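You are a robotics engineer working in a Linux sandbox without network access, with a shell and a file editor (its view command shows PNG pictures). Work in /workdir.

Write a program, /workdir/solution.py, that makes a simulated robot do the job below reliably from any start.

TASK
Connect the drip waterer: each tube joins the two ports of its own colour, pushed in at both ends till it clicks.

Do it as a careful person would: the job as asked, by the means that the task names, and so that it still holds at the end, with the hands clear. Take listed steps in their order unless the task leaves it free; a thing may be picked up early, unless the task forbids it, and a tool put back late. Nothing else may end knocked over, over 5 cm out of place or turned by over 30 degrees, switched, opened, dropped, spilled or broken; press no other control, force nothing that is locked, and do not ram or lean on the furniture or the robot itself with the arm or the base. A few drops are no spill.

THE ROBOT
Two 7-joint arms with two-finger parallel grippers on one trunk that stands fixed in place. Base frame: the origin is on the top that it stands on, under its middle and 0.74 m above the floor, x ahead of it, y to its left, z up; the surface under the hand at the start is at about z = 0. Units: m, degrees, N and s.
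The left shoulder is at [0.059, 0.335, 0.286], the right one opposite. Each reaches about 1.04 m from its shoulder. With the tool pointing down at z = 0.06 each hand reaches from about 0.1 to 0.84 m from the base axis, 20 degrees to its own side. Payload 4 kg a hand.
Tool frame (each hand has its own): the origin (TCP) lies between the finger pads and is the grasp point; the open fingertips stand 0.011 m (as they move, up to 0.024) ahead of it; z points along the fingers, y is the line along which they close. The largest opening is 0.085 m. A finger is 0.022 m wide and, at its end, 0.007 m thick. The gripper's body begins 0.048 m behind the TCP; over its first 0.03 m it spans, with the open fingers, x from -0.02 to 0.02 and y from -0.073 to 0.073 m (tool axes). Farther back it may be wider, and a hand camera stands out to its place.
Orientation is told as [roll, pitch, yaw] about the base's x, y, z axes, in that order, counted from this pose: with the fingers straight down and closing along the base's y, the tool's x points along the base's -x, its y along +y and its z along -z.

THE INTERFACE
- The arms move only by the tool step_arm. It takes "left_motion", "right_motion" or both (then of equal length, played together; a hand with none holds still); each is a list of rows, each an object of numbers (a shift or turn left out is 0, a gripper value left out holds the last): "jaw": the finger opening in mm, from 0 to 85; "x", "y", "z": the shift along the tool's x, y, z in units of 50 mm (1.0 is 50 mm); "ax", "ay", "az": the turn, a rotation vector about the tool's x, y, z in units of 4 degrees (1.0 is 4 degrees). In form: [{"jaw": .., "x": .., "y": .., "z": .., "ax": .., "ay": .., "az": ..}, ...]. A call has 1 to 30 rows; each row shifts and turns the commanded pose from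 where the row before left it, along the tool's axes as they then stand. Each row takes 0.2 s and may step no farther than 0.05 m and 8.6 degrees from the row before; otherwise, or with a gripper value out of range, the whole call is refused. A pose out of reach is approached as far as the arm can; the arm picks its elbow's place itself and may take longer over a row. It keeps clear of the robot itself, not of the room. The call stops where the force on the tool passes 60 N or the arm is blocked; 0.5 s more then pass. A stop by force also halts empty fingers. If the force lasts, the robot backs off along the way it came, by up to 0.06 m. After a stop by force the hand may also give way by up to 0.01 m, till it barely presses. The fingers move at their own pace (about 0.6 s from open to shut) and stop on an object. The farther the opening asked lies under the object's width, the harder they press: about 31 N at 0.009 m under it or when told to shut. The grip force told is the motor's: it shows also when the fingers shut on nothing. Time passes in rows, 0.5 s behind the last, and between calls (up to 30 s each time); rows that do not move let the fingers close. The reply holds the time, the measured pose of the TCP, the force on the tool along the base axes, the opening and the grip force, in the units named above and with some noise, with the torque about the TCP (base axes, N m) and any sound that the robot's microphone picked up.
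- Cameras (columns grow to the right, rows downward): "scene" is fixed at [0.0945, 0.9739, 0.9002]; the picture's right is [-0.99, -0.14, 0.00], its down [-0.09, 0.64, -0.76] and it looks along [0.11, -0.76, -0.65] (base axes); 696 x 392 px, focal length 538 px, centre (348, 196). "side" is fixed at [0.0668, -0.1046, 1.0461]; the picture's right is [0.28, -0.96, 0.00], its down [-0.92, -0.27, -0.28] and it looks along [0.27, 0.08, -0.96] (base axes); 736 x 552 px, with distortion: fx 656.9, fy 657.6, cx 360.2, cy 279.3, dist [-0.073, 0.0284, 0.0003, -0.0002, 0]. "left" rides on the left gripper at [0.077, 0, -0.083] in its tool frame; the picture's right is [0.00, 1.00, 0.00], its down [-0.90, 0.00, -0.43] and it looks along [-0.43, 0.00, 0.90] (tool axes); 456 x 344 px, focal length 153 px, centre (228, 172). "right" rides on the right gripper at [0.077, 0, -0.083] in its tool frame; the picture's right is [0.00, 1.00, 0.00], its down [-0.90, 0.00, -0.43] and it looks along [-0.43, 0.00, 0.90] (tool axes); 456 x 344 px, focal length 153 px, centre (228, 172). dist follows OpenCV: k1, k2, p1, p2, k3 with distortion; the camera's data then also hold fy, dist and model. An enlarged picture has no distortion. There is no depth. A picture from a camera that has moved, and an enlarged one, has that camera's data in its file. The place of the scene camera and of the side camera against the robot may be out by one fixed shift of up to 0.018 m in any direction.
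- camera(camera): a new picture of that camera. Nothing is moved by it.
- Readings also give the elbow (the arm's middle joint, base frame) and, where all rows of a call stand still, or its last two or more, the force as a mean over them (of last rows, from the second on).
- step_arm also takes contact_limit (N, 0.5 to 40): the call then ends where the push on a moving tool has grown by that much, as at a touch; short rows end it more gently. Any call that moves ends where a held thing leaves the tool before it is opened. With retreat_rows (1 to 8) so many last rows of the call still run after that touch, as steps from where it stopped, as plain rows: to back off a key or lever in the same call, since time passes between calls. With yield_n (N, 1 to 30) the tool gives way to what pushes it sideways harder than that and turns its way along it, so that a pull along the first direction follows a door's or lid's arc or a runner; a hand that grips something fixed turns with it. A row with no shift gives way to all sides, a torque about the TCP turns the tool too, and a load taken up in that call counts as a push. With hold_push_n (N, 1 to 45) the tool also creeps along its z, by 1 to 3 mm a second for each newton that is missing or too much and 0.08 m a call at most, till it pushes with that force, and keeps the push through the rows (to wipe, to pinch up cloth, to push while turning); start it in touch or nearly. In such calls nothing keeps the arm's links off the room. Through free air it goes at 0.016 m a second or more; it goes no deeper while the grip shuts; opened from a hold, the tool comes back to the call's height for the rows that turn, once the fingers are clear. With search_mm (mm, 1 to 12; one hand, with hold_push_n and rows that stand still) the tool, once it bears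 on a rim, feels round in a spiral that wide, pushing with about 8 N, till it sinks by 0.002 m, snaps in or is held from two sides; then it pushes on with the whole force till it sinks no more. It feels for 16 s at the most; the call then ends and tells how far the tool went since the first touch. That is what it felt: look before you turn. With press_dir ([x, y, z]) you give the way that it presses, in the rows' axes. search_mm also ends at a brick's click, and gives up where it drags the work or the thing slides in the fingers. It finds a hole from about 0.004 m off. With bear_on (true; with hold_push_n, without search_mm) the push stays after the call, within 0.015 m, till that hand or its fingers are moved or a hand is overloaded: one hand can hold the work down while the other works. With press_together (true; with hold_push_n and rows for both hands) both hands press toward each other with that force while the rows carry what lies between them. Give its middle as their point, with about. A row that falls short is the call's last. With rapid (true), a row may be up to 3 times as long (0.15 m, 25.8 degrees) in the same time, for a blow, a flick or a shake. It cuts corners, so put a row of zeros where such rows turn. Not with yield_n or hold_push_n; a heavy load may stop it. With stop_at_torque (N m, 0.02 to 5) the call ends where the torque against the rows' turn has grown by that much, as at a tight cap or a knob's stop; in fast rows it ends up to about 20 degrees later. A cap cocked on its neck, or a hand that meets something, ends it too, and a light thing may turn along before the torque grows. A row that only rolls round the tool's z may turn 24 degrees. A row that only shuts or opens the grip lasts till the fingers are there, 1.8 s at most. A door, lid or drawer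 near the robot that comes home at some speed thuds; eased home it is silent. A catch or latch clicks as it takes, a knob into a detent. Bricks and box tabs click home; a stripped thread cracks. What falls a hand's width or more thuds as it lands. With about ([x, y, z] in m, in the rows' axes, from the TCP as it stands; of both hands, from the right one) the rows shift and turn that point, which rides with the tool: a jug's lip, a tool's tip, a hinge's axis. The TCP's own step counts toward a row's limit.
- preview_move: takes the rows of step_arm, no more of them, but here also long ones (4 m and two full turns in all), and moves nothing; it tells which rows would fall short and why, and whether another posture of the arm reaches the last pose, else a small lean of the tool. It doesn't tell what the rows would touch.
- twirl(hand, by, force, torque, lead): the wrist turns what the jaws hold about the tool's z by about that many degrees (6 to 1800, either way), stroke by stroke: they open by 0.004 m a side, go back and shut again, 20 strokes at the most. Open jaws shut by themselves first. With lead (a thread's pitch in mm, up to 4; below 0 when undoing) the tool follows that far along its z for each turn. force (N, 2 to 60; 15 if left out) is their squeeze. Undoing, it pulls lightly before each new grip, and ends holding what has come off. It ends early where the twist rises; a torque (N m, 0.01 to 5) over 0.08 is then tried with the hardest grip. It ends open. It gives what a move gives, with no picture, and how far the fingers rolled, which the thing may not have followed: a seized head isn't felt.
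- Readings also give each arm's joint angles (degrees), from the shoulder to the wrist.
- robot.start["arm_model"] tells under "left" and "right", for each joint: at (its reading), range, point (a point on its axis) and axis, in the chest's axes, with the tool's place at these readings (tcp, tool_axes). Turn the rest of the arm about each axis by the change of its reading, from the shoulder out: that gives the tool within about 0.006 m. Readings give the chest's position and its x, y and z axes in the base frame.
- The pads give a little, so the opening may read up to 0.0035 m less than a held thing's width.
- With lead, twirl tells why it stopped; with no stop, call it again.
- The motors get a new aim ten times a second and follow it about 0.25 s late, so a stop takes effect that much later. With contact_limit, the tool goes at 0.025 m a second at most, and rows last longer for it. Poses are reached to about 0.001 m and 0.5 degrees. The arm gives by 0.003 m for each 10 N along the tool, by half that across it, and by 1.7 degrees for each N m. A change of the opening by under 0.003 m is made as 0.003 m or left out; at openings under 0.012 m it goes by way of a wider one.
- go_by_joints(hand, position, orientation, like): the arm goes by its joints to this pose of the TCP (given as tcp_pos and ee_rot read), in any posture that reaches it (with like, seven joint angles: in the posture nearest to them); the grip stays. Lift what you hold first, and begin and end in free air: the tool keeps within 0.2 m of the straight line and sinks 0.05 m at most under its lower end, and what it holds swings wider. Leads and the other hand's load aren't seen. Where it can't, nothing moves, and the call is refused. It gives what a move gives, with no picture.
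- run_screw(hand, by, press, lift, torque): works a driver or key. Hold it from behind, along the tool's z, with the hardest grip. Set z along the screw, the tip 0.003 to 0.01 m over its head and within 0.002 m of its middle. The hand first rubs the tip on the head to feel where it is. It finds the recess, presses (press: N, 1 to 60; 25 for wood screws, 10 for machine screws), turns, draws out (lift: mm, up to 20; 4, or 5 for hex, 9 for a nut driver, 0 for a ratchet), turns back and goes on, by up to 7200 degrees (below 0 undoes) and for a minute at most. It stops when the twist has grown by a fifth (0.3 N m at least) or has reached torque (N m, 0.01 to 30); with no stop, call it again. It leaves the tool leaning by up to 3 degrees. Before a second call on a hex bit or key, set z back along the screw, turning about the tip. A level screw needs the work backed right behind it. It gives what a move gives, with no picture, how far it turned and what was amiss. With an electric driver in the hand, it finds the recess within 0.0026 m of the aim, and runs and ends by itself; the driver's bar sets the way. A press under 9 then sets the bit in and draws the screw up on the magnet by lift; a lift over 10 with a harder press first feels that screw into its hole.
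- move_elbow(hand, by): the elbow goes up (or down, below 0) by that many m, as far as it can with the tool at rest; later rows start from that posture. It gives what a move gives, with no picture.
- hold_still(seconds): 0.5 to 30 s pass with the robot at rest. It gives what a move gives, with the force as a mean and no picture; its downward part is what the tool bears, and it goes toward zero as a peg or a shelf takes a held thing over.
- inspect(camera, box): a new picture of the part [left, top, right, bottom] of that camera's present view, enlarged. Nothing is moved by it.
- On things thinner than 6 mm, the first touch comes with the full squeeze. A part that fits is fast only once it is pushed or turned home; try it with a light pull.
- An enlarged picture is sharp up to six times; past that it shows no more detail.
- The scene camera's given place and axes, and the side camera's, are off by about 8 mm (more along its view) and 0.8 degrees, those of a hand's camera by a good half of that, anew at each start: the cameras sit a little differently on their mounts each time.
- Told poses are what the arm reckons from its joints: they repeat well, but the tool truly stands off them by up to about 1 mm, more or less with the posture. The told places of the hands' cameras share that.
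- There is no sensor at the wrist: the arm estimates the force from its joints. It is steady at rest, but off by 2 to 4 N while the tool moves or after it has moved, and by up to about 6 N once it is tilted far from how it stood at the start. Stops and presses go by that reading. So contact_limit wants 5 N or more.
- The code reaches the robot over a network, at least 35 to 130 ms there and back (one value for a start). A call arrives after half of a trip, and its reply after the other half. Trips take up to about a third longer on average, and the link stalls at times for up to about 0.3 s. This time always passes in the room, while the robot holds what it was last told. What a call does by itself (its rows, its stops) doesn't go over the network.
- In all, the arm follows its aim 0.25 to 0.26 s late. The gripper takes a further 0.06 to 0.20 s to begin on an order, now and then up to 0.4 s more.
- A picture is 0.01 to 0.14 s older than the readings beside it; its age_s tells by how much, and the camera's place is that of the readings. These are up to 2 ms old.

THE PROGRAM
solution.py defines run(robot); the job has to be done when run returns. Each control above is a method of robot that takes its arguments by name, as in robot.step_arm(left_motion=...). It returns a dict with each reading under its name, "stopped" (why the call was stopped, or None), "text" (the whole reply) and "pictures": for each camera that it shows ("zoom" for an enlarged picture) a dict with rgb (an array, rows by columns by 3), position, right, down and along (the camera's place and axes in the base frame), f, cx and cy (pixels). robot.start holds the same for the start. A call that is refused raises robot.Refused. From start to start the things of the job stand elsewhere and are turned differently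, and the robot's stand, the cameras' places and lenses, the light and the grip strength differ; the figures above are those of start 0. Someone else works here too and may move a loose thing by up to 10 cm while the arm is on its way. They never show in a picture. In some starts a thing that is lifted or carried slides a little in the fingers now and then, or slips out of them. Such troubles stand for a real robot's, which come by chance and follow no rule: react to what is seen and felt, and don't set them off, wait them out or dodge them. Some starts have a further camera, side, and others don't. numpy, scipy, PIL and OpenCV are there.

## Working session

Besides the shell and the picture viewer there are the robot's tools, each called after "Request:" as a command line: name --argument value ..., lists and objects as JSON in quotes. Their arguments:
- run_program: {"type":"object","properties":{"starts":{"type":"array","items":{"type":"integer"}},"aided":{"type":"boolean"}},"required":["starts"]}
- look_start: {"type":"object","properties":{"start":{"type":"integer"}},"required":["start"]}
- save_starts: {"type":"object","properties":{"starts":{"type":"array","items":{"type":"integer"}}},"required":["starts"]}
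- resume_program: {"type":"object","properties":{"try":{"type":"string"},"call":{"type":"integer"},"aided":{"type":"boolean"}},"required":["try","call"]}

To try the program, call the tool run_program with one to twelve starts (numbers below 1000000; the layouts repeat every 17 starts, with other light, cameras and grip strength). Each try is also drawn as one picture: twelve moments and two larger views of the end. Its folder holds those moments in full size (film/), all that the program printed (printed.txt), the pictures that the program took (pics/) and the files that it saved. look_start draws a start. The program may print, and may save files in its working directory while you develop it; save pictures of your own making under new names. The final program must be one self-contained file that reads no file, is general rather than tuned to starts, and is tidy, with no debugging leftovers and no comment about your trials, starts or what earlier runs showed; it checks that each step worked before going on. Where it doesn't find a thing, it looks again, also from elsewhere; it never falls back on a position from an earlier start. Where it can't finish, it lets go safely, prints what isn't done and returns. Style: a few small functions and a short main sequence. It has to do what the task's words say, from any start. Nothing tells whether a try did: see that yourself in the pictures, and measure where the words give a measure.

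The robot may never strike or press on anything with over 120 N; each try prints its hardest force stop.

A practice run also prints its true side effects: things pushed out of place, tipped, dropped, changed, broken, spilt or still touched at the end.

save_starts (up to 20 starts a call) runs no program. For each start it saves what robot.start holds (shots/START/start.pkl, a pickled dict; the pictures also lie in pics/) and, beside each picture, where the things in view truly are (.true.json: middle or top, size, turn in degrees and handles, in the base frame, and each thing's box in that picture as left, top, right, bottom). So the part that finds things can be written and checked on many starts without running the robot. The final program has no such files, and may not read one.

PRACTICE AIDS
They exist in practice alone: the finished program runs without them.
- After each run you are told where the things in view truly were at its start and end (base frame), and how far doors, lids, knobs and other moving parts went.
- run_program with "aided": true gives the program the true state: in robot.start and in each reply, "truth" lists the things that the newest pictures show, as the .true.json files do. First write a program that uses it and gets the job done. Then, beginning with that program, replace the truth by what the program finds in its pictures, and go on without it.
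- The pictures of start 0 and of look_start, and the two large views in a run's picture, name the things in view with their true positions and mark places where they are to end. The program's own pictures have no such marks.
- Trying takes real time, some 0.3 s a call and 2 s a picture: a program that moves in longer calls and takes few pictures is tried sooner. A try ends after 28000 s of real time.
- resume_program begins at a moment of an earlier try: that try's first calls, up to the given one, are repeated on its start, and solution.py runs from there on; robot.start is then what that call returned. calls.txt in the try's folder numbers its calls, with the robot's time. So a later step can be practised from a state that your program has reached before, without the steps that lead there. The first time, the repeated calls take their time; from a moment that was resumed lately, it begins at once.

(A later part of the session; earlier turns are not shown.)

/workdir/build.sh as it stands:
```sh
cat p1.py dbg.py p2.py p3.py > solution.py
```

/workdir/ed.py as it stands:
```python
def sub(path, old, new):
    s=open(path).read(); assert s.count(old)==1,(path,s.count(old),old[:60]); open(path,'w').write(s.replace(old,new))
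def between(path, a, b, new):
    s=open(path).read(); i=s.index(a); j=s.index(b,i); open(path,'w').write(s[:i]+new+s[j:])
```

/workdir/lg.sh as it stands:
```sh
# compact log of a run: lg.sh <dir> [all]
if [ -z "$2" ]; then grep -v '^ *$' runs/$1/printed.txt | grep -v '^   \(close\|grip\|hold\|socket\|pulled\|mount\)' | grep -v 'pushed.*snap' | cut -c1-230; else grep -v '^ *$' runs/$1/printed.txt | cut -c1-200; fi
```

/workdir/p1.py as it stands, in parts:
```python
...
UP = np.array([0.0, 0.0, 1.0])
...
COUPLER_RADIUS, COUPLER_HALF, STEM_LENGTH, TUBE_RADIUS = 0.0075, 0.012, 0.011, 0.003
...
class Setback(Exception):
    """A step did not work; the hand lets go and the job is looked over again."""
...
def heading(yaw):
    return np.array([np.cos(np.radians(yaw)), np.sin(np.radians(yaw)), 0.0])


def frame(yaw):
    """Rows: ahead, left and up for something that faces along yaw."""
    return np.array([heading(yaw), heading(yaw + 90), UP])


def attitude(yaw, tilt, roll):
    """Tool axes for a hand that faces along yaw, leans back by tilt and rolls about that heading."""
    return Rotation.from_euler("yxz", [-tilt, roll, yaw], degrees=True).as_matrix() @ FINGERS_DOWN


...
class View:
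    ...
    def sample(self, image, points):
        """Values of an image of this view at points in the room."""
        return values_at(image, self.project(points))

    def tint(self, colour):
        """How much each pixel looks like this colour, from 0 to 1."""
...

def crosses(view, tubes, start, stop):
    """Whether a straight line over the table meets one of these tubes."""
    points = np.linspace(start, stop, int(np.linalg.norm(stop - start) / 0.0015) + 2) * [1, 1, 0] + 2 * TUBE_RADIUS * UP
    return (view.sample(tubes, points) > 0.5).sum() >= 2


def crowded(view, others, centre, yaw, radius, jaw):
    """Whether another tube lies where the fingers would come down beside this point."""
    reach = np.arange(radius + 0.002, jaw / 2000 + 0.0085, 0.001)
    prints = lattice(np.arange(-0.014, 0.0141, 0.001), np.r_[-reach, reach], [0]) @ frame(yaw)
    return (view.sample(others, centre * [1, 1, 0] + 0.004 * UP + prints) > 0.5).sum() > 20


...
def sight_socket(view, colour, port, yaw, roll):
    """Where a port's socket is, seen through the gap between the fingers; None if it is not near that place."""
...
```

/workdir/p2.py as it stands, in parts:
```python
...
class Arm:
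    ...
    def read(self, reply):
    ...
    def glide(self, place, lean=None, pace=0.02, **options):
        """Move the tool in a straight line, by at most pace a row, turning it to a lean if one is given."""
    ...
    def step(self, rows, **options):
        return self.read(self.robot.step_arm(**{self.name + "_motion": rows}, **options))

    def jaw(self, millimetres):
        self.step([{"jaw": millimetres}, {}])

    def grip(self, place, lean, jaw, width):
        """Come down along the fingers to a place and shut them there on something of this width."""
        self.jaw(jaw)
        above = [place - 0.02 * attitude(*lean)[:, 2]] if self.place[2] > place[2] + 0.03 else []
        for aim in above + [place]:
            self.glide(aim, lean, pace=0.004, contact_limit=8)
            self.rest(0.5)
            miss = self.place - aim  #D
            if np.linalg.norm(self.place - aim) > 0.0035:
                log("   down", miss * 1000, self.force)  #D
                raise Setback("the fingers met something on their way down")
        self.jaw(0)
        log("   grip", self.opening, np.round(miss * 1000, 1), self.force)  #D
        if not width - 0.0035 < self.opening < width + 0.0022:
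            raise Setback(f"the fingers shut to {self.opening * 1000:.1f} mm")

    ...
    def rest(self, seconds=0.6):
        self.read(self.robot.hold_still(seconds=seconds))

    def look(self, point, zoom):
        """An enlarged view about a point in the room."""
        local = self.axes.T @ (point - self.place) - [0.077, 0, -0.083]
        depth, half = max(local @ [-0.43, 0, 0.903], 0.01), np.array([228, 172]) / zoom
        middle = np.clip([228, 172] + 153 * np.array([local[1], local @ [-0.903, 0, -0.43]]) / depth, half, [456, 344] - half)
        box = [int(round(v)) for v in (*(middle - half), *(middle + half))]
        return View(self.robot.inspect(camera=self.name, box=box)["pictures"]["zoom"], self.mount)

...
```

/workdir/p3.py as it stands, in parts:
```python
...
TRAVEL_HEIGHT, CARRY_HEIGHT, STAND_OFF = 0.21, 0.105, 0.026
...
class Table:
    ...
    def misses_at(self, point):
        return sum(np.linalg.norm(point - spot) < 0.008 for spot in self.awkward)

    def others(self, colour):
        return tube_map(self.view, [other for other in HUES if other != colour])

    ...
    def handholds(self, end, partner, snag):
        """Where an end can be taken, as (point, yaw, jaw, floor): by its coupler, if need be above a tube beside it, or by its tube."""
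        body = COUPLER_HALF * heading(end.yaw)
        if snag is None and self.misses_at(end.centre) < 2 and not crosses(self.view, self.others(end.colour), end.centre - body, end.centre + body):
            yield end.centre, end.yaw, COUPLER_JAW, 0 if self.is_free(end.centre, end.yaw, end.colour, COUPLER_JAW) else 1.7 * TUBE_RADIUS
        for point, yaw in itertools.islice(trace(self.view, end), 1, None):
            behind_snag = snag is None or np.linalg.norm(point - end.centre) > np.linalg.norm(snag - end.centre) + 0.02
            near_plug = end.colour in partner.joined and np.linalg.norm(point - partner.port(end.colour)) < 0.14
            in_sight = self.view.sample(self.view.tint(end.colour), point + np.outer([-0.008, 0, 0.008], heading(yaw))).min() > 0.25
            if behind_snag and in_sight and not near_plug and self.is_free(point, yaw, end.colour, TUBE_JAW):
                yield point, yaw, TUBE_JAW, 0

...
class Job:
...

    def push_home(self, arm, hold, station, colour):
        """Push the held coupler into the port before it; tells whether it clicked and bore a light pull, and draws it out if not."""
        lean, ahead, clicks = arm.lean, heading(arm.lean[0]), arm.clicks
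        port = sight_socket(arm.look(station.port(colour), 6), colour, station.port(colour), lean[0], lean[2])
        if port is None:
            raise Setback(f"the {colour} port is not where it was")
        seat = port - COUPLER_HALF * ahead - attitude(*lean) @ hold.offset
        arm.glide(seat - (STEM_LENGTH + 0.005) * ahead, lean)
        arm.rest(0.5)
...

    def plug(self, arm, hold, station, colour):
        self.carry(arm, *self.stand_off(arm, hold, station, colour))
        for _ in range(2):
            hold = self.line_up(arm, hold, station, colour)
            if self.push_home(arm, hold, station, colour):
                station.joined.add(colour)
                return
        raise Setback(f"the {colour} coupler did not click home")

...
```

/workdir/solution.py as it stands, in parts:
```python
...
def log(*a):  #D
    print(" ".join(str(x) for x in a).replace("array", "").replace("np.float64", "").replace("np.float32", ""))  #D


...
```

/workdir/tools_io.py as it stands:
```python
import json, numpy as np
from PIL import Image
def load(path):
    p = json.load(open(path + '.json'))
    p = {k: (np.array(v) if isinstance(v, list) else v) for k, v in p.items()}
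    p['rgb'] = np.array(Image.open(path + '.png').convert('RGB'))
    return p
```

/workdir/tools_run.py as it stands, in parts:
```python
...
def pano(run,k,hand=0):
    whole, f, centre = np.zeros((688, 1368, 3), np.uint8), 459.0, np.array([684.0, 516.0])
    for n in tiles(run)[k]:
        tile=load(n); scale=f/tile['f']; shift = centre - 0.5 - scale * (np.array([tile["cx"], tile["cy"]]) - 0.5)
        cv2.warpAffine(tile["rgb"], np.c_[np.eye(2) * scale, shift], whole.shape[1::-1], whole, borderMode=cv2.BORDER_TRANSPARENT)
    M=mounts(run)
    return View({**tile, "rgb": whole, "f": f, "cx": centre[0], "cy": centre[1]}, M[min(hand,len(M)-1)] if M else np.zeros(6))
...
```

View /workdir/tmp/a.png

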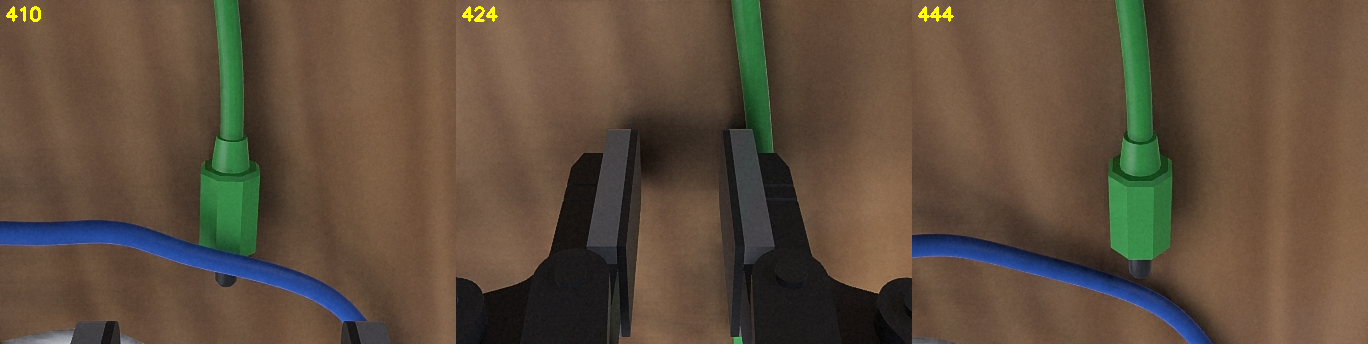

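```bash
cd /workdir && cat > tmp/e1.py <<'E'
from ed import *
between('p3.py','    def push_home(self, arm, hold, station, colour):','    def plug(self','''    def press(self, arm, seat, ahead):
        """Push the held coupler straight on, a little past its seat; if its stem meets the rim, feel for the socket."""
        arm.glide(seat - 0.005 * ahead, pace=0.001, contact_limit=8)
        short = (seat - arm.place) @ ahead
        log("   in", np.round(frame(arm.lean[0]) @ (arm.place - seat) * 1000, 1), arm.force, "RIM" * int(short > STEM_LENGTH - 0.002))  #D
        if short > STEM_LENGTH - 0.002:
            arm.step([{}] * 3, hold_push_n=18, search_mm=5, press_dir=(arm.axes.T @ ahead).tolist())
            return
        beyond = arm.place + (short + 0.005) * ahead
        if not arm.glide(beyond, pace=0.0015, contact_limit=24)["stopped"]:
            log("   full", np.round(frame(arm.lean[0]) @ (arm.place - seat) * 1000, 1), arm.force)  #D
            arm.glide(arm.place - (beyond - arm.place) @ ahead * ahead)

    def push_home(self, arm, hold, station, colour):
        """Push the held coupler into the port before it; tells whether it clicked and bore a light pull, and draws it out if not."""
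        lean, ahead, clicks = arm.lean, heading(arm.lean[0]), arm.clicks
        port = sight_socket(arm.look(station.port(colour), 6), colour, station.port(colour), lean[0], lean[2])
        if port is None:
            raise Setback(f"the {colour} port is not where it was")
        seat = port - COUPLER_HALF * ahead - attitude(*lean) @ hold.offset
        arm.glide(seat - (STEM_LENGTH + 0.005) * ahead, lean)
        arm.rest(0.5)
        arm.glide(seat - (STEM_LENGTH + 0.002) * ahead, lean)
        self.press(arm, seat, ahead)
        log("   pushed", np.round(frame(lean[0]) @ (arm.place - seat) * 1000, 1), arm.force, "snap" if arm.clicks > clicks else None)  #D
        if arm.opening < 0.01:
            raise Setback(f"the {colour} coupler slipped out of the fingers")
        home = arm.place
        arm.glide(home - 0.004 * ahead)
        log("   pulled", round((home - arm.place) @ ahead * 1000, 1), round(arm.force @ ahead, 1))  #D
        if arm.clicks > clicks and (home - arm.place) @ ahead < 0.002:
            return True
        arm.look(arm.place + arm.axes @ hold.offset, 6)  #D
        arm.glide(seat - STAND_OFF * ahead, pace=0.002, contact_limit=12)
        return False

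''')
between('p1.py','def crosses(view, tubes, start, stop):','def crowded(','''def crosses(view, tubes, start, stop, height=2 * TUBE_RADIUS):
    """Whether a straight line at this height over the table meets one of these tubes."""
    points = np.linspace(start, stop, int(np.linalg.norm(stop - start) / 0.0015) + 2) * [1, 1, 0] + height * UP
    return (view.sample(tubes, points) > 0.5).sum() >= 2


''')
sub('p3.py','''        body = COUPLER_HALF * heading(end.yaw)
        if snag is None and self.misses_at(end.centre) < 2 and not crosses(self.view, self.others(end.colour), end.centre - body, end.centre + body):
''','''        body = COUPLER_HALF * heading(end.yaw)
        covered = crosses(self.view, self.others(end.colour), end.centre - body, end.centre + body, 2 * COUPLER_RADIUS + TUBE_RADIUS)
        if snag is None and self.misses_at(end.centre) < 2 and not covered:
''')
sub('p2.py','''        self.step([{"jaw": millimetres}, {}])''','''        return self.step([{"jaw": millimetres}, {}])''')
sub('p2.py','''        self.jaw(0)
''','''        if self.jaw(0)["stopped"]:
            raise Setback("the fingers met something as they shut")
''')
E
PYTHONPATH=. python tmp/e1.py; sh build.sh; python -c "exec(open('solution.py').read())"; cat t_state.py | head -40; python t_state.py 020_start86 7 left pw,cw,py,ry,pb,lb,rg g 2>&1 | tail
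```

```text
# replay the planner on a survey of a run: t_state.py run k hand joined(e.g. pg,rg,lb)
from tools_run import *
import pickle
class Rb: pass
def state(run,k,hand,joined):
    rb=Rb(); rb.start=pickle.load(open('shots/0/start.pkl','rb'))
    job=Job(rb); T=job.table; t=open(run+'/printed.txt').read()
    T.pump.pose=np.array(re.findall(r'mount \[(.*?)\]',t)[0].split()[6:9],float)
    for st in T.stations[1:]: st.pose=st.home=np.array(re.findall(st.name+r' at \[(.*?)\]',t)[-1].split(),float)
    for j in joined.split(','):
        if j: T.stations['pclr'.index(j[0])].joined.add(next(c for c in HUES if c[0]==j[1]))
    T.view=v=pano(run,k,hand)
    for st in T.stations: v.blank(st)
    job.keep_ends([f for c in HUES if T.open_ports([c]) for f in spot_couplers(v,c)],0.55)
    return T
if __name__=='__main__':
    T=state('runs/'+sys.argv[1],int(sys.argv[2]),int(sys.argv[3]),sys.argv[4])
    for c in sorted(HUES,key=T.urgency):
        for e,st in T.tasks(c,T.arms[0]):
            print(c,e.centre[:2],round(e.yaw),st.name,'free',T.is_free(e.centre,e.yaw,c,22),'cross',[p[:2].round(3) for p,_ in T.crossings(e)],'snag',T.snag(e,st))
            if c[0] in sys.argv[5]:
                w=T.plan_shift(e,st); print('     ->',w and (w[0].arm.name,w[0].point,np.round(w[0].lean),w[0].jaw,w[1][1]))
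Traceback (most recent call last):
  File "/workdir/t_state.py", line 17, in <module>
    T=state('runs/'+sys.argv[1],int(sys.argv[2]),int(sys.argv[3]),sys.argv[4])
                                                 ~~~^^^^^^^^^^^^^
ValueError: invalid literal for int() with base 10: 'left'
```

```bash
cd /workdir && python t_state.py 020_start86 7 1 pw,cw,py,ry,pb,lb,rg g 2>&1 | tail -5
```

```text
green [ 0.2754 -0.2998] -100 pump free True cross [] snag None
   rest at [ 0.3  -0.28] -160 0.2
     -> ('left', array([ 0.2754, -0.2998,  0.0075]), array([260.,  10.,   0.]), 22, array([ 0.3032, -0.2789,  0.0265]))
red [0.2191 0.2758] 90 left planter free True cross [] snag None
red [ 0.2238 -0.2802] -90 pump free True cross [] snag None
```

Request:
run_program --starts '[85,88,90,91,94,96,98,99,100]'

```text
start 85: the program ran to its end; ended at 707 s after 509 calls; force stops 0; side effects: none; picture: runs/021_start85/film.png
truly, at the start (base frame, m): red tube middle [0.183, 0.018, 0.003]; red coupler middle [0.209, 0.297, 0.007], turned -7.0 degrees; red coupler middle [0.157, -0.26, 0.007], turned -7.0 degrees; blue tube middle [0.265, -0.01, 0.003]; blue coupler middle [0.286, 0.239, 0.007], turned -7.0 degrees; blue coupler middle [0.244, -0.258, 0.007], turned -7.0 degrees; green tube middle [0.349, -0.223, 0.004]; green coupler middle [0.324, -0.04, 0.007], turned 6.0 degrees; green coupler middle [0.375, -0.406, 0.007], turned 6.0 degrees; yellow tube middle [0.407, -0.216, 0.004]; yellow coupler middle [0.365, -0.067, 0.007], turned 15.0 degrees; yellow coupler middle [0.449, -0.365, 0.007], turned 15.0 degrees; white tube middle [0.346, 0.234, 0.004]; white coupler middle [0.293, 0.368, 0.007], turned 20.0 degrees; white coupler middle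 [0.398, 0.099, 0.007], turned 20.0 degrees; silver dragon planter middle [0.558, -0.276, 0.077], turned -78.0 degrees
truly, at the end (base frame, m): red tube middle [0.354, 0.136, 0.017]; red coupler middle [0.454, 0.343, 0.036], turned -80.0 degrees; red coupler middle [0.468, -0.055, 0.036], turned 10.0 degrees; blue tube middle [0.358, 0.114, 0.015]; blue coupler middle [0.471, 0.265, 0.036], turned -79.0 degrees; blue coupler middle [0.469, -0.015, 0.036], turned 52.0 degrees; green tube middle [0.403, -0.221, 0.024]; green coupler middle [0.469, -0.095, 0.036], turned 154.0 degrees; green coupler middle [0.492, -0.331, 0.036], turned -79.0 degrees; yellow tube middle [0.4, -0.195, 0.023]; yellow coupler middle [0.469, -0.135, 0.036], turned 170.0 degrees; yellow coupler middle [0.475, -0.253, 0.036], turned 104.0 degrees; white tube middle [0.411, 0.091, 0.026]; white coupler middle [0.496, 0.151, 0.036], turned -101.0 degrees; white coupler middle [0.469, 0.025, 0.036], turned 6.0 degrees
                                                                                                                                                                                                                                                                                                                                                                                                                                                                                                                                                                                                                                                                                                                                                                                                                                                                                                                                                                                                                                                                                                                                                                                                                                                                                                                                                                                                                                         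                                                                                                                                                                                                                                                                                                                                                                                                                                                                                                                                                                                                                                                                                                                                                                                                                                                                                                                                                                                                                                                                                                                                                 
open: []

start 88: the program ran to its end; ended at 1697 s after 1367 calls; force stops 0; side effects: none; picture: runs/021_start88/film.png
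truly, at the start (base frame, m): red tube middle [0.218, 0.072, 0.003]; red coupler middle [0.229, 0.352, 0.007], turned -4.0 degrees; red coupler middle [0.207, -0.207, 0.007], turned -4.0 degrees; blue tube middle [0.287, 0.074, 0.003]; blue coupler middle [0.287, 0.323, 0.007], turned -2.0 degrees; blue coupler middle [0.287, -0.175, 0.007], turned -2.0 degrees; green tube middle [0.326, -0.155, 0.004]; green coupler middle [0.319, 0.029, 0.007], turned 8.0 degrees; green coupler middle [0.337, -0.339, 0.007], turned 3.0 degrees; yellow tube middle [0.342, -0.202, 0.006]; yellow coupler middle [0.297, -0.055, 0.008], turned 98.0 degrees; yellow coupler middle [0.381, -0.351, 0.007], turned 11.0 degrees; white tube middle [0.342, 0.243, 0.004]; white coupler middle [0.32, 0.386, 0.007], turned 8.0 degrees; white coupler middle [0.364, 0.1, 0.007], turned 7.0 degrees; water canister middle [0.614, 0.133, 0.083], turned -90.0 degrees
truly, at the end (base frame, m): red tube middle [0.218, 0.072, 0.003]; red coupler middle [0.229, 0.352, 0.007], turned -4.0 degrees; red coupler middle [0.207, -0.207, 0.007], turned -4.0 degrees; blue tube middle [0.287, 0.074, 0.003]; blue coupler middle [0.287, 0.323, 0.007], turned -3.0 degrees; blue coupler middle [0.287, -0.175, 0.007], turned -3.0 degrees; green tube middle [0.326, -0.155, 0.004]; green coupler middle [0.319, 0.029, 0.007], turned 2.0 degrees; green coupler middle [0.337, -0.339, 0.007], turned 3.0 degrees; yellow tube middle [0.381, -0.157, 0.014]; yellow coupler middle [0.358, -0.013, 0.007], turned -7.0 degrees; yellow coupler middle [0.48, -0.242, 0.036], turned -100.0 degrees; white tube middle [0.399, 0.181, 0.004]; white coupler middle [0.363, 0.303, 0.007], turned 37.0 degrees; white coupler middle [0.334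, 0.068, 0.007], turned -55.0 degrees
                                                                                                                                                                                                                                                                                                                                                                                                                                                                                                                                                                                                                                                                                                                                                                                                                                                                                                                                                                                                                                                                                                                                                                                                                                                                                                                                                                                                                                                                                                                                                                                                                                                                                                                                                                                                                                                                                                                                                                                                                                                                                                                                                                                                                                                                                                                                                                                         
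open: [('pump', 'white'), ('canister', 'white'), ('pump', 'yellow'), ('pump', 'blue'), ('left planter', 'blue'), ('pump', 'green'), ('right planter', 'green'), ('pump', 'red'), ('left planter', 'red')]

start 90: the program ran to its end; ended at 730 s after 510 calls; force stops 0; side effects: none; picture: runs/021_start90/film.png
truly, at the start (base frame, m): red tube middle [0.205, -0.037, 0.003]; red coupler middle [0.195, 0.243, 0.007], turned 0.0 degrees; red coupler middle [0.215, -0.316, 0.007], turned 0.0 degrees; blue tube middle [0.296, -0.095, 0.003]; blue coupler middle [0.317, 0.154, 0.007], turned -7.0 degrees; blue coupler middle [0.275, -0.344, 0.007], turned -7.0 degrees; green tube middle [0.418, -0.192, 0.004]; green coupler middle [0.428, -0.007, 0.007], turned -4.0 degrees; green coupler middle [0.41, -0.376, 0.007], turned -4.0 degrees; yellow tube middle [0.344, -0.208, 0.004]; yellow coupler middle [0.359, -0.055, 0.007], turned -7.0 degrees; yellow coupler middle [0.328, -0.362, 0.007], turned -7.0 degrees; white tube middle [0.404, 0.254, 0.004]; white coupler middle [0.372, 0.395, 0.007], turned 11.0 degrees; white coupler middle [0.434, 0.113, 0.007], turned 11.0 degrees; water canister middle [0.61, 0.143, 0.083], turned -91.0 degrees
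truly, at the end (base frame, m): red tube middle [0.345, 0.144, 0.016]; red coupler middle [0.419, 0.352, 0.036], turned 94.0 degrees; red coupler middle [0.469, -0.055, 0.036], turned -22.0 degrees; blue tube middle [0.337, 0.113, 0.013]; blue coupler middle [0.414, 0.272, 0.036], turned -94.0 degrees; blue coupler middle [0.469, -0.015, 0.036], turned 72.0 degrees; green tube middle [0.377, -0.197, 0.018]; green coupler middle [0.469, -0.095, 0.036], turned -95.0 degrees; green coupler middle [0.453, -0.306, 0.036], turned -103.0 degrees; yellow tube middle [0.391, -0.184, 0.023]; yellow coupler middle [0.47, -0.135, 0.036], turned 134.0 degrees; yellow coupler middle [0.473, -0.229, 0.036], turned -72.0 degrees; white tube middle [0.404, 0.083, 0.025]; white coupler middle [0.485, 0.146, 0.036], turned -98.0 degrees; white coupler middle [0.469, 0.025, 0.036], turned -17.0 degrees
                                                                                                                                                                                                                                                                                                                                                                                                                                                                                                                                                                                                                                                                                                                                                                                                                                                                                                                                                                                                                                                                                                                                                                                                                                                                                                                                                                                                                                                                                                                                                             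                                                                                                                                                                                                                                                                                                                                                                                                                                                                                                                                                                                                                                                                                                                                                                                                                                                                                                                                                                                                                             
open: []

start 91: the program ran to its end; ended at 693 s after 489 calls; force stops 0; side effects: none; picture: runs/021_start91/film.png
truly, at the start (base frame, m): red tube middle [0.193, 0.015, 0.003]; red coupler middle [0.201, 0.294, 0.007], turned -4.0 degrees; red coupler middle [0.185, -0.264, 0.007], turned -4.0 degrees; blue tube middle [0.293, 0.112, 0.003]; blue coupler middle [0.328, 0.359, 0.007], turned -10.0 degrees; blue coupler middle [0.257, -0.135, 0.007], turned -10.0 degrees; green tube middle [0.332, -0.193, 0.004]; green coupler middle [0.338, -0.008, 0.007], turned -3.0 degrees; green coupler middle [0.326, -0.377, 0.007], turned -3.0 degrees; yellow tube middle [0.437, -0.133, 0.004]; yellow coupler middle [0.422, 0.021, 0.007], turned 4.0 degrees; yellow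 coupler middle [0.452, -0.286, 0.007], turned 4.0 degrees; white tube middle [0.405, 0.074, 0.004]; white coupler middle [0.41, 0.218, 0.007], turned -3.0 degrees; white coupler middle [0.399, -0.07, 0.007], turned -4.0 degrees; water canister middle [0.573, 0.144, 0.083], turned -94.0 degrees
truly, at the end (base frame, m): red tube middle [0.372, 0.146, 0.018]; red coupler middle [0.482, 0.35, 0.036], turned -87.0 degrees; red coupler middle [0.469, -0.055, 0.036], turned 32.0 degrees; blue tube middle [0.367, 0.122, 0.014]; blue coupler middle [0.487, 0.27, 0.036], turned 95.0 degrees; blue coupler middle [0.469, -0.015, 0.036], turned 40.0 degrees; green tube middle [0.389, -0.214, 0.025]; green coupler middle [0.469, -0.095, 0.036], turned 130.0 degrees; green coupler middle [0.468, -0.324, 0.036], turned -89.0 degrees; yellow tube middle [0.39, -0.197, 0.021]; yellow coupler middle [0.469, -0.135, 0.036], turned -93.0 degrees; yellow coupler middle [0.467, -0.244, 0.036], turned -89.0 degrees; white tube middle [0.387, 0.08, 0.028]; white coupler middle [0.448, 0.152, 0.036], turned 87.0 degrees; white coupler middle [0.469, 0.025, 0.036], turned 89.0 degrees
                                                                                                                                                                                                                                                                                                                                                                                                                                                                                                                                                                                                                                                                                                                                                                                                                                                                                                                                                                                                                                                                                                                                                                                                                                                            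                                                                                                                                                                                                                                                                                                                                                                                                                                                                                                                                                                                                                                                                                                                                                                                                                                                                                                                                                                                                                                                                                                                                                                                                                                                                                                                              
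open: []

start 94: the program ran to its end; ended at 722 s after 508 calls; force stops 0; side effects: none; picture: runs/021_start94/film.png
truly, at the start (base frame, m): red tube middle [0.226, -0.047, 0.003]; red coupler middle [0.248, 0.232, 0.007], turned -6.0 degrees; red coupler middle [0.205, -0.325, 0.007], turned -7.0 degrees; blue tube middle [0.277, 0.1, 0.003]; blue coupler middle [0.291, 0.349, 0.007], turned -5.0 degrees; blue coupler middle [0.263, -0.149, 0.007], turned -5.0 degrees; green tube middle [0.33, -0.212, 0.004]; green coupler middle [0.295, -0.03, 0.007], turned 9.0 degrees; green coupler middle [0.365, -0.393, 0.007], turned 9.0 degrees; yellow tube middle [0.454, -0.271, 0.004]; yellow coupler middle [0.433, -0.118, 0.007], turned 7.0 degrees; yellow coupler middle [0.476, -0.424, 0.007], turned 7.0 degrees; white tube middle [0.405, 0.166, 0.004]; white coupler middle [0.429, 0.309, 0.007], turned -10.0 degrees; white coupler middle [0.382, 0.024, 0.007], turned -11.0 degrees; water canister middle [0.602, 0.148, 0.083], turned -85.0 degrees
truly, at the end (base frame, m): red tube middle [0.359, 0.125, 0.014]; red coupler middle [0.467, 0.336, 0.036], turned -70.0 degrees; red coupler middle [0.469, -0.055, 0.036], turned -86.0 degrees; blue tube middle [0.372, 0.107, 0.016]; blue coupler middle [0.498, 0.262, 0.036], turned 117.0 degrees; blue coupler middle [0.469, -0.015, 0.036], turned -146.0 degrees; green tube middle [0.389, -0.206, 0.019]; green coupler middle [0.469, -0.095, 0.036], turned 130.0 degrees; green coupler middle [0.471, -0.316, 0.036], turned -96.0 degrees; yellow tube middle [0.398, -0.194, 0.023]; yellow coupler middle [0.469, -0.135, 0.036], turned 159.0 degrees; yellow coupler middle [0.485, -0.238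, 0.036], turned -83.0 degrees; white tube middle [0.399, 0.074, 0.026]; white coupler middle [0.476, 0.137, 0.036], turned 179.0 degrees; white coupler middle [0.469, 0.025, 0.036], turned 45.0 degrees
                                                                                                                                                                                                                                                                                                                                                                                                                                                                                                                                                                                                                                                                                                                                                                                                                                                                                                                                                                                                                                                                                                                                                                                                                                                                                                                                                                                                                                                                                                                                                                                                                                                                                                                                                                                                                                                                                                                                                                                                                                                                                                                                                                                                                                                                                     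                                                                                                                                                                                                                                                                                                     
open: []

start 96: the program ran to its end; ended at 870 s after 629 calls; force stops 0; side effects: none; picture: runs/021_start96/film.png
truly, at the start (base frame, m): red tube middle [0.209, 0.077, 0.003]; red coupler middle [0.182, 0.356, 0.007], turned 4.0 degrees; red coupler middle [0.236, -0.201, 0.007], turned 3.0 degrees; blue tube middle [0.371, 0.011, 0.003]; blue coupler middle [0.328, 0.257, 0.007], turned 8.0 degrees; blue coupler middle [0.415, -0.234, 0.007], turned 8.0 degrees; green tube middle [0.43, -0.236, 0.004]; green coupler middle [0.409, -0.053, 0.007], turned 5.0 degrees; green coupler middle [0.451, -0.42, 0.007], turned 5.0 degrees; yellow tube middle [0.46, -0.077, 0.004]; yellow coupler middle [0.438, 0.076, 0.007], turned 7.0 degrees; yellow coupler middle [0.482, -0.23, 0.007], turned 7.0 degrees; white tube middle [0.364, 0.243, 0.004]; white coupler middle [0.353, 0.387, 0.007], turned 3.0 degrees; white coupler middle [0.374, 0.099, 0.007], turned 3.0 degrees; water canister middle [0.624, 0.156, 0.083], turned -87.0 degrees
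truly, at the end (base frame, m): red tube middle [0.369, 0.148, 0.017]; red coupler middle [0.469, 0.353, 0.036], turned -91.0 degrees; red coupler middle [0.469, -0.055, 0.036], turned 13.0 degrees; blue tube middle [0.36, 0.131, 0.013]; blue coupler middle [0.469, 0.273, 0.036], turned -92.0 degrees; blue coupler middle [0.469, -0.015, 0.036], turned 13.0 degrees; green tube middle [0.403, -0.211, 0.026]; green coupler middle [0.469, -0.095, 0.036], turned -83.0 degrees; green coupler middle [0.502, -0.312, 0.036], turned -95.0 degrees; yellow tube middle [0.413, -0.195, 0.02]; yellow coupler middle [0.469, -0.135, 0.036], turned -100.0 degrees; yellow coupler middle [0.511, -0.233, 0.036], turned 84.0 degrees; white tube middle [0.411, 0.086, 0.027]; white coupler middle [0.498, 0.149, 0.036], turned 129.0 degrees; white coupler middle [0.469, 0.025, 0.036], turned 89.0 degrees
                                                                                                                                                                                                                                                                                                                                                                                                                                                                                                                                                                                                                                                                                                                                                                                                                                                                                                                                                                                                                                                                                                                                                                                                                                                                                                                                                                                                                                                                                                                                                                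                                                                                                                                                                                                                                                                                                                                                                                                                                                                                                                                                                                                                                                                                                                                                                                                                                                                                                                                                                                                                          
open: []

start 98: the program ran to its end; ended at 711 s after 505 calls; force stops 0; side effects: none; picture: runs/021_start98/film.png
truly, at the start (base frame, m): red tube middle [0.265, 0.091, 0.003]; red coupler middle [0.278, 0.37, 0.007], turned -5.0 degrees; red coupler middle [0.253, -0.188, 0.007], turned -5.0 degrees; blue tube middle [0.345, 0.008, 0.003]; blue coupler middle [0.347, 0.257, 0.007], turned -2.0 degrees; blue coupler middle [0.314, -0.238, 0.007], turned -20.0 degrees; green tube middle [0.297, -0.145, 0.004]; green coupler middle [0.317, 0.038, 0.007], turned -4.0 degrees; green coupler middle [0.279, -0.328, 0.007], turned -5.0 degrees; yellow tube middle [0.377, -0.231, 0.004]; yellow coupler middle [0.431, -0.086, 0.007], turned -22.0 degrees; yellow coupler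 middle [0.323, -0.375, 0.007], turned -22.0 degrees; white tube middle [0.384, 0.168, 0.004]; white coupler middle [0.398, 0.312, 0.007], turned -7.0 degrees; white coupler middle [0.369, 0.024, 0.007], turned -7.0 degrees; water canister middle [0.572, 0.139, 0.083], turned -89.0 degrees
truly, at the end (base frame, m): red tube middle [0.404, 0.145, 0.017]; red coupler middle [0.546, 0.341, 0.035], turned -96.0 degrees; red coupler middle [0.469, -0.055, 0.036], turned -89.0 degrees; blue tube middle [0.406, 0.125, 0.014]; blue coupler middle [0.559, 0.262, 0.036], turned 103.0 degrees; blue coupler middle [0.469, -0.015, 0.036], turned -58.0 degrees; green tube middle [0.374, -0.209, 0.024]; green coupler middle [0.469, -0.095, 0.035], turned 174.0 degrees; green coupler middle [0.435, -0.328, 0.036], turned -92.0 degrees; yellow tube middle [0.378, -0.19, 0.02]; yellow coupler middle [0.469, -0.135, 0.035], turned -173.0 degrees; yellow coupler middle [0.443, -0.248, 0.036], turned -94.0 degrees; white tube middle [0.385, 0.072, 0.024]; white coupler middle [0.447, 0.136, 0.036], turned -95.0 degrees; white coupler middle [0.469, 0.025, 0.036], turned 90.0 degrees
                                                                                                                                                                                                                                                                                                                                                                                                                                                                                                                                                                                                                                                                                                                                                                                                                                                                                                                                                                                                                                                                                                                                                                                                                                                          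                                                                                                                                                                                                                                                                                                                                                                                                                                                                                                                                                                                                                                                                                                                                                                                                                                                                                                                                                                                                                                                                                                                                                                                                                                                                                                                                
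open: []

start 99: the program ran to its end; ended at 784 s after 531 calls; force stops 0; side effects: none; picture: runs/021_start99/film.png
truly, at the start (base frame, m): red tube middle [0.233, -0.074, 0.003]; red coupler middle [0.228, 0.206, 0.007], turned -1.0 degrees; red coupler middle [0.239, -0.353, 0.007], turned -1.0 degrees; blue tube middle [0.358, 0.051, 0.005]; blue coupler middle [0.307, 0.295, 0.007], turned 4.0 degrees; blue coupler middle [0.435, -0.185, 0.008], turned 116.0 degrees; green tube middle [0.287, -0.077, 0.004]; green coupler middle [0.318, 0.104, 0.007], turned -11.0 degrees; green coupler middle [0.256, -0.259, 0.007], turned -11.0 degrees; yellow tube middle [0.371, -0.204, 0.004]; yellow coupler middle [0.423, -0.059, 0.007], turned -31.0 degrees; yellow coupler middle [0.32, -0.35, 0.007], turned -23.0 degrees; white tube middle [0.434, 0.264, 0.004]; white coupler middle [0.413, 0.407, 0.007], turned 7.0 degrees; white coupler middle [0.454, 0.121, 0.007], turned 7.0 degrees; water canister middle [0.596, 0.158, 0.083], turned -89.0 degrees
truly, at the end (base frame, m): red tube middle [0.367, 0.141, 0.018]; red coupler middle [0.474, 0.349, 0.036], turned -80.0 degrees; red coupler middle [0.469, -0.055, 0.036], turned -177.0 degrees; blue tube middle [0.368, 0.116, 0.015]; blue coupler middle [0.488, 0.27, 0.036], turned 104.0 degrees; blue coupler middle [0.469, -0.015, 0.036], turned 88.0 degrees; green tube middle [0.387, -0.212, 0.024]; green coupler middle [0.469, -0.095, 0.036], turned -145.0 degrees; green coupler middle [0.466, -0.32, 0.036], turned -88.0 degrees; yellow tube middle [0.388, -0.195, 0.02]; yellow coupler middle [0.469, -0.135, 0.036], turned -116.0 degrees; yellow coupler middle [0.464, -0.24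, 0.036], turned -88.0 degrees; white tube middle [0.398, 0.085, 0.026]; white coupler middle [0.47, 0.156, 0.036], turned -92.0 degrees; white coupler middle [0.469, 0.025, 0.036], turned -11.0 degrees
                                                                                                                                                                                                                                                                                                                                                                                                                                                                                                                                                                                                                                                                                                                                                                                                                                                                                                                                                                                                                                                                                                                                                                                                                                                                                                                                                                                                                                                                                                                                                                                                                                                                                                                                                                                                                                                                                                                                                                                                                                                                                                                                                                                                                                                                                     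                                                                                                                                                                                                                                                                                                     
open: []

start 100: the program ran to its end; ended at 880 s after 601 calls; force stops 0; side effects: none; picture: runs/021_start100/film.png
truly, at the start (base frame, m): red tube middle [0.262, 0.133, 0.005]; red coupler middle [0.296, 0.41, 0.007], turned -9.0 degrees; red coupler middle [0.226, -0.144, 0.007], turned -11.0 degrees; blue tube middle [0.249, -0.068, 0.003]; blue coupler middle [0.209, 0.178, 0.007], turned 5.0 degrees; blue coupler middle [0.278, -0.315, 0.007], turned 8.0 degrees; green tube middle [0.377, -0.2, 0.004]; green coupler middle [0.439, -0.029, 0.007], turned -13.0 degrees; green coupler middle [0.318, -0.372, 0.007], turned -9.0 degrees; yellow tube middle [0.375, -0.187, 0.006]; yellow coupler middle [0.379, -0.032, 0.007], turned -8.0 degrees; yellow coupler middle [0.378, -0.342, 0.007], turned 146.0 degrees; white tube middle [0.354, 0.209, 0.004]; white coupler middle [0.357, 0.354, 0.007], turned -3.0 degrees; white coupler middle [0.35, 0.065, 0.007], turned -3.0 degrees; water canister middle [0.596, 0.151, 0.083], turned -89.0 degrees
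truly, at the end (base frame, m): red tube middle [0.392, 0.14, 0.017]; red coupler middle [0.525, 0.344, 0.036], turned -77.0 degrees; red coupler middle [0.469, -0.055, 0.036], turned -85.0 degrees; blue tube middle [0.4, 0.123, 0.015]; blue coupler middle [0.548, 0.267, 0.036], turned 108.0 degrees; blue coupler middle [0.469, -0.015, 0.036], turned 8.0 degrees; green tube middle [0.364, -0.189, 0.018]; green coupler middle [0.469, -0.095, 0.036], turned 175.0 degrees; green coupler middle [0.428, -0.298, 0.036], turned -100.0 degrees; yellow tube middle [0.378, -0.173, 0.023]; yellow coupler middle [0.469, -0.135, 0.036], turned 94.0 degrees; yellow coupler middle [0.449, -0.22, 0.036], turned -101.0 degrees; white tube middle [0.397, 0.08, 0.026]; white coupler middle [0.47, 0.147, 0.036], turned -93.0 degrees; white coupler middle [0.469, 0.025, 0.036], turned 36.0 degrees
                                                                                                                                                                                                                                                                                                                                                                                                                                                                                                                                                                                                                                                                                                                                                                                                                                                                                                                                                                                                                                                                                                                                                                                                                                                                                                                                                                                                                                                                                                                                                                   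                                                                                                                                                                                                                                                                                                                                                                                                                                                                                                                                                                                                                                                                                                                                                                                                                                                                                                                                                                                                                       
open: []
```

```bash
cd /workdir; sh lg.sh 021_start88 all | head -50 | cut -c1-190; sh lg.sh 021_start88 | grep Setback | sort | uniq -c
```

```text
   mount [-0.0093 -0.0004  0.007   0.0062 -0.0014  0.0072  0.4798 -0.0559 -0.1988] 15 0.0002393467173429954
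   left planter at [ 0.5599  0.2975 18.1042] was None 
   right planter at [ 0.4814 -0.2834 -9.0136] was None 
   weak survey ['pump', 'left planter', 'right planter'] [('white', ([0.3872, 0.4824]), 31, (0.69)), ('white', ([0.3873, 0.4827]), 31, (0.69)), ('white', ([ 0.5489, -0.1989]), 176, (0.66)), 
Setback: a planter or the canister was not found
   weak survey ['pump', 'left planter', 'right planter'] [('white', ([0.3868, 0.4836]), 29, (0.69)), ('white', ([0.3868, 0.4836]), 29, (0.69)), ('white', ([0.2161, 0.2029]), 86, (0.63)), ('w
Setback: a planter or the canister was not found
   weak survey ['pump', 'left planter', 'right planter'] [('white', ([0.3862, 0.4816]), 29, (0.69)), ('white', ([ 0.3286, -0.1976]), -90, (0.66)), ('white', ([0.5918, 0.0687]), 178, (0.65)),
Setback: a planter or the canister was not found
   weak survey ['pump', 'left planter', 'right planter'] [('white', ([0.3876, 0.4836]), 32, (0.69)), ('white', ([0.3876, 0.4837]), 31, (0.69)), ('white', ([0.3875, 0.4835]), 30, (0.69)), ('w
Setback: a planter or the canister was not found
   weak survey ['pump', 'left planter', 'right planter'] [('white', ([0.3736, 0.4778]), -159, (0.63)), ('white', ([0.3734, 0.4779]), -158, (0.63)), ('white', ([ 0.1413, -0.3832]), 135, (0.6)
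Setback: a planter or the canister was not found
   weak survey ['pump', 'left planter', 'right planter'] [('white', ([0.3853, 0.4806]), 22, (0.69)), ('white', ([0.3802, 0.4714]), 20, (0.63)), ('white', ([0.3852, 0.4755]), -124, (0.62)), (
Setback: a planter or the canister was not found
   weak survey ['pump', 'left planter', 'right planter'] [('white', ([0.3867, 0.4823]), 29, (0.69)), ('white', ([0.3835, 0.4747]), -128, (0.62)), ('white', ([ 0.1922, -0.0109]), 89, (0.61)),
Setback: a planter or the canister was not found
   weak survey ['pump', 'left planter', 'right planter'] [('white', ([0.3883, 0.4851]), 32, (0.67)), ('white', ([0.3885, 0.4854]), 32, (0.67)), ('white', ([0.3741, 0.4792]), -161, (0.62)), (
Setback: a planter or the canister was not found
   weak survey ['pump', 'left planter', 'right planter'] [('white', ([0.3861, 0.4887]), -37, (0.64)), ('white', ([0.3723, 0.4744]), -159, (0.63)), ('white', ([0.3723, 0.4745]), -159, (0.63))
Setback: a planter or the canister was not found
   weak survey ['pump', 'left planter', 'right planter'] [('white', ([0.3736, 0.4784]), -161, (0.62)), ('white', ([0.2753, 0.2824]), 76, (0.61)), ('white', ([0.2756, 0.2818]), 76, (0.61)), (
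Setback: a planter or the canister was not found
   weak survey ['pump', 'left planter', 'right planter'] [('white', ([0.3866, 0.4822]), 29, (0.69)), ('white', ([0.3873, 0.4831]), 30, (0.69)), ('white', ([ 0.3287, -0.1989]), -89, (0.65)), 
Setback: a planter or the canister was not found
   weak survey ['pump', 'left planter', 'right planter'] [('white', ([0.3724, 0.4786]), -154, (0.64)), ('white', ([0.3716, 0.4771]), -151, (0.64)), ('white', ([0.372 , 0.4721]), -162, (0.63)
Setback: a planter or the canister was not found
   weak survey ['pump', 'left planter', 'right planter'] [('white', ([0.3858, 0.4805]), 30, (0.69)), ('white', ([0.3724, 0.4756]), -155, (0.63)), ('white', ([ 0.1912, -0.012 ]), 84, (0.62)),
Setback: a planter or the canister was not found
   weak survey ['pump', 'left planter', 'right planter'] [('white', ([ 0.1908, -0.0117]), 88, (0.62)), ('white', ([ 0.3281, -0.1973]), -90, (0.61)), ('white', ([0.5899, 0.0684]), 178, (0.6))
Setback: a planter or the canister was not found
   weak survey ['pump', 'left planter', 'right planter'] [('white', ([0.3859, 0.4809]), 28, (0.69)), ('white', ([0.3726, 0.475 ]), -159, (0.62)), ('white', ([0.3841, 0.4751]), -125, (0.62)),
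Setback: a planter or the canister was not found
   weak survey ['pump', 'left planter', 'right planter'] [('white', ([0.3858, 0.4783]), 32, (0.69)), ('white', ([0.3858, 0.4777]), 32, (0.69)), ('white', ([0.2402, 0.1876]), 94, (0.62)), ('w
Setback: a planter or the canister was not found
   weak survey ['pump', 'left planter', 'right planter'] [('white', ([0.3839, 0.4779]), 25, (0.69)), ('white', ([0.3728, 0.4749]), -159, (0.63)), ('white', ([0.3728, 0.4761]), -159, (0.63)),
Setback: a planter or the canister was not found
   weak survey ['pump', 'left planter', 'right planter'] [('white', ([0.3875, 0.4846]), 29, (0.67)), ('white', ([0.3878, 0.4849]), 30, (0.67)), ('white', ([0.3887, 0.4938]), -30, (0.64)), ('
Setback: a planter or the canister was not found
   weak survey ['pump', 'left planter', 'right planter'] [('white', ([0.3871, 0.4815]), 31, (0.7)), ('white', ([0.3868, 0.4807]), 31, (0.7)), ('white', ([0.5497, 0.4065]), 47, (0.59)), ('whi
Setback: a planter or the canister was not found
   weak survey ['pump', 'left planter', 'right planter'] [('white', ([0.3867, 0.481 ]), 31, (0.69)), ('white', ([0.3825, 0.4757]), -137, (0.62)), ('white', ([0.2423, 0.3835]), -94, (0.59)), 
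Setback: a planter or the canister was not found
   weak survey ['pump', 'left planter', 'right planter'] [('white', ([0.3837, 0.4762]), 27, (0.68)), ('white', ([ 0.5508, -0.1993]), 176, (0.67)), ('white', ([ 0.5506, -0.1991]), 176, (0.67)
Setback: a planter or the canister was not found
   weak survey ['pump', 'left planter', 'right planter'] [('white', ([0.3867, 0.4821]), 30, (0.69)), ('white', ([0.3867, 0.4826]), 29, (0.69)), ('white', ([0.3727, 0.4759]), -157, (0.63)), (
Setback: a planter or the canister was not found
   canister at [0.344  0.2197 0.2347] was None 
   weak survey ['canister', 'pump', 'left planter', 'right planter'] [('white', ([0.386 , 0.4812]), 29, (0.69)), ('white', ([ 0.3286, -0.1942]), 87, (0.65)), ('white', ([0.5689, 0.0691]), 17
   nudge options []
     22 Setback: a planter or the canister was not found
      7 Setback: the coupler does not lie as it seemed to
      1 Setback: the fingers shut to 0.0 mm
      7 Setback: the tube does not lie as it seemed to
```

```bash
cd /workdir && cat tools_run.py | head -50; cat > tmp/t3.py <<'E'
import sys; sys.path.insert(0,'.')
from tools_run import *
v=pano('runs/021_start88',1,0)
from PIL import Image
Image.fromarray(np.vstack([v.rgb,np.repeat((v.tint('white')*255).astype(np.uint8)[...,None],3,2)])).save('tmp/a.png')
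E
python tmp/t3.py
```

```text
import sys,re,glob,json
exec(open('/workdir/solution.py').read())
from tools_io import load
def tiles(run):
    F=[f[:-5] for f in sorted(glob.glob(run+'/pics/*_zoom.json'),key=lambda f:int(f.split('/')[-1].split('_')[0]))]
    J=[json.load(open(f+'.json')) for f in F]
    K=[f for f,j in zip(F,J) if j['position'][2]>0.4]
    return [K[i:i+6] for i in range(0,len(K),6)]
def mounts(run):
    return [np.array(m.split()[:6],float) for m in re.findall(r'mount \[(.*?)\]',open(run+'/printed.txt').read())]
def pano(run,k,hand=0):
    whole, f, centre = np.zeros((688, 1368, 3), np.uint8), 459.0, np.array([684.0, 516.0])
    for n in tiles(run)[k]:
        tile=load(n); scale=f/tile['f']; shift = centre - 0.5 - scale * (np.array([tile["cx"], tile["cy"]]) - 0.5)
        cv2.warpAffine(tile["rgb"], np.c_[np.eye(2) * scale, shift], whole.shape[1::-1], whole, borderMode=cv2.BORDER_TRANSPARENT)
    M=mounts(run)
    return View({**tile, "rgb": whole, "f": f, "cx": centre[0], "cy": centre[1]}, M[min(hand,len(M)-1)] if M else np.zeros(6))
def top(view,res=0.0015,z=0.005):
    g=lattice(np.arange(0.68,0.08,-res),np.arange(0.48,-0.48,-res),[z]); n=len(np.arange(0.68,0.08,-res))
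    return view.sample(view.rgb,g).reshape(n,-1,3).astype(np.uint8)
if __name__=='__main__':
    run=sys.argv[1]; T=tiles(run); ks=[int(k) for k in sys.argv[3:]] or range(len(T)); cols=int(sys.argv[2]); L=[]
    for k in ks:
        im=top(pano(run,k),0.96*cols/1280).copy(); im=(255*(im/255)**0.75).astype(np.uint8); cv2.putText(im,f"{k%len(T)}:{T[k][0].split('/')[-1][:-5]}",(3,16),0,0.5,(255,255,0),1); L.append(im)
    while len(L)%cols: L.append(L[0]*0)
    cv2.imwrite('/workdir/tmp/a.png',np.vstack([np.hstack(L[i:i+cols]) for i in range(0,len(L),cols)])[...,::-1])
```

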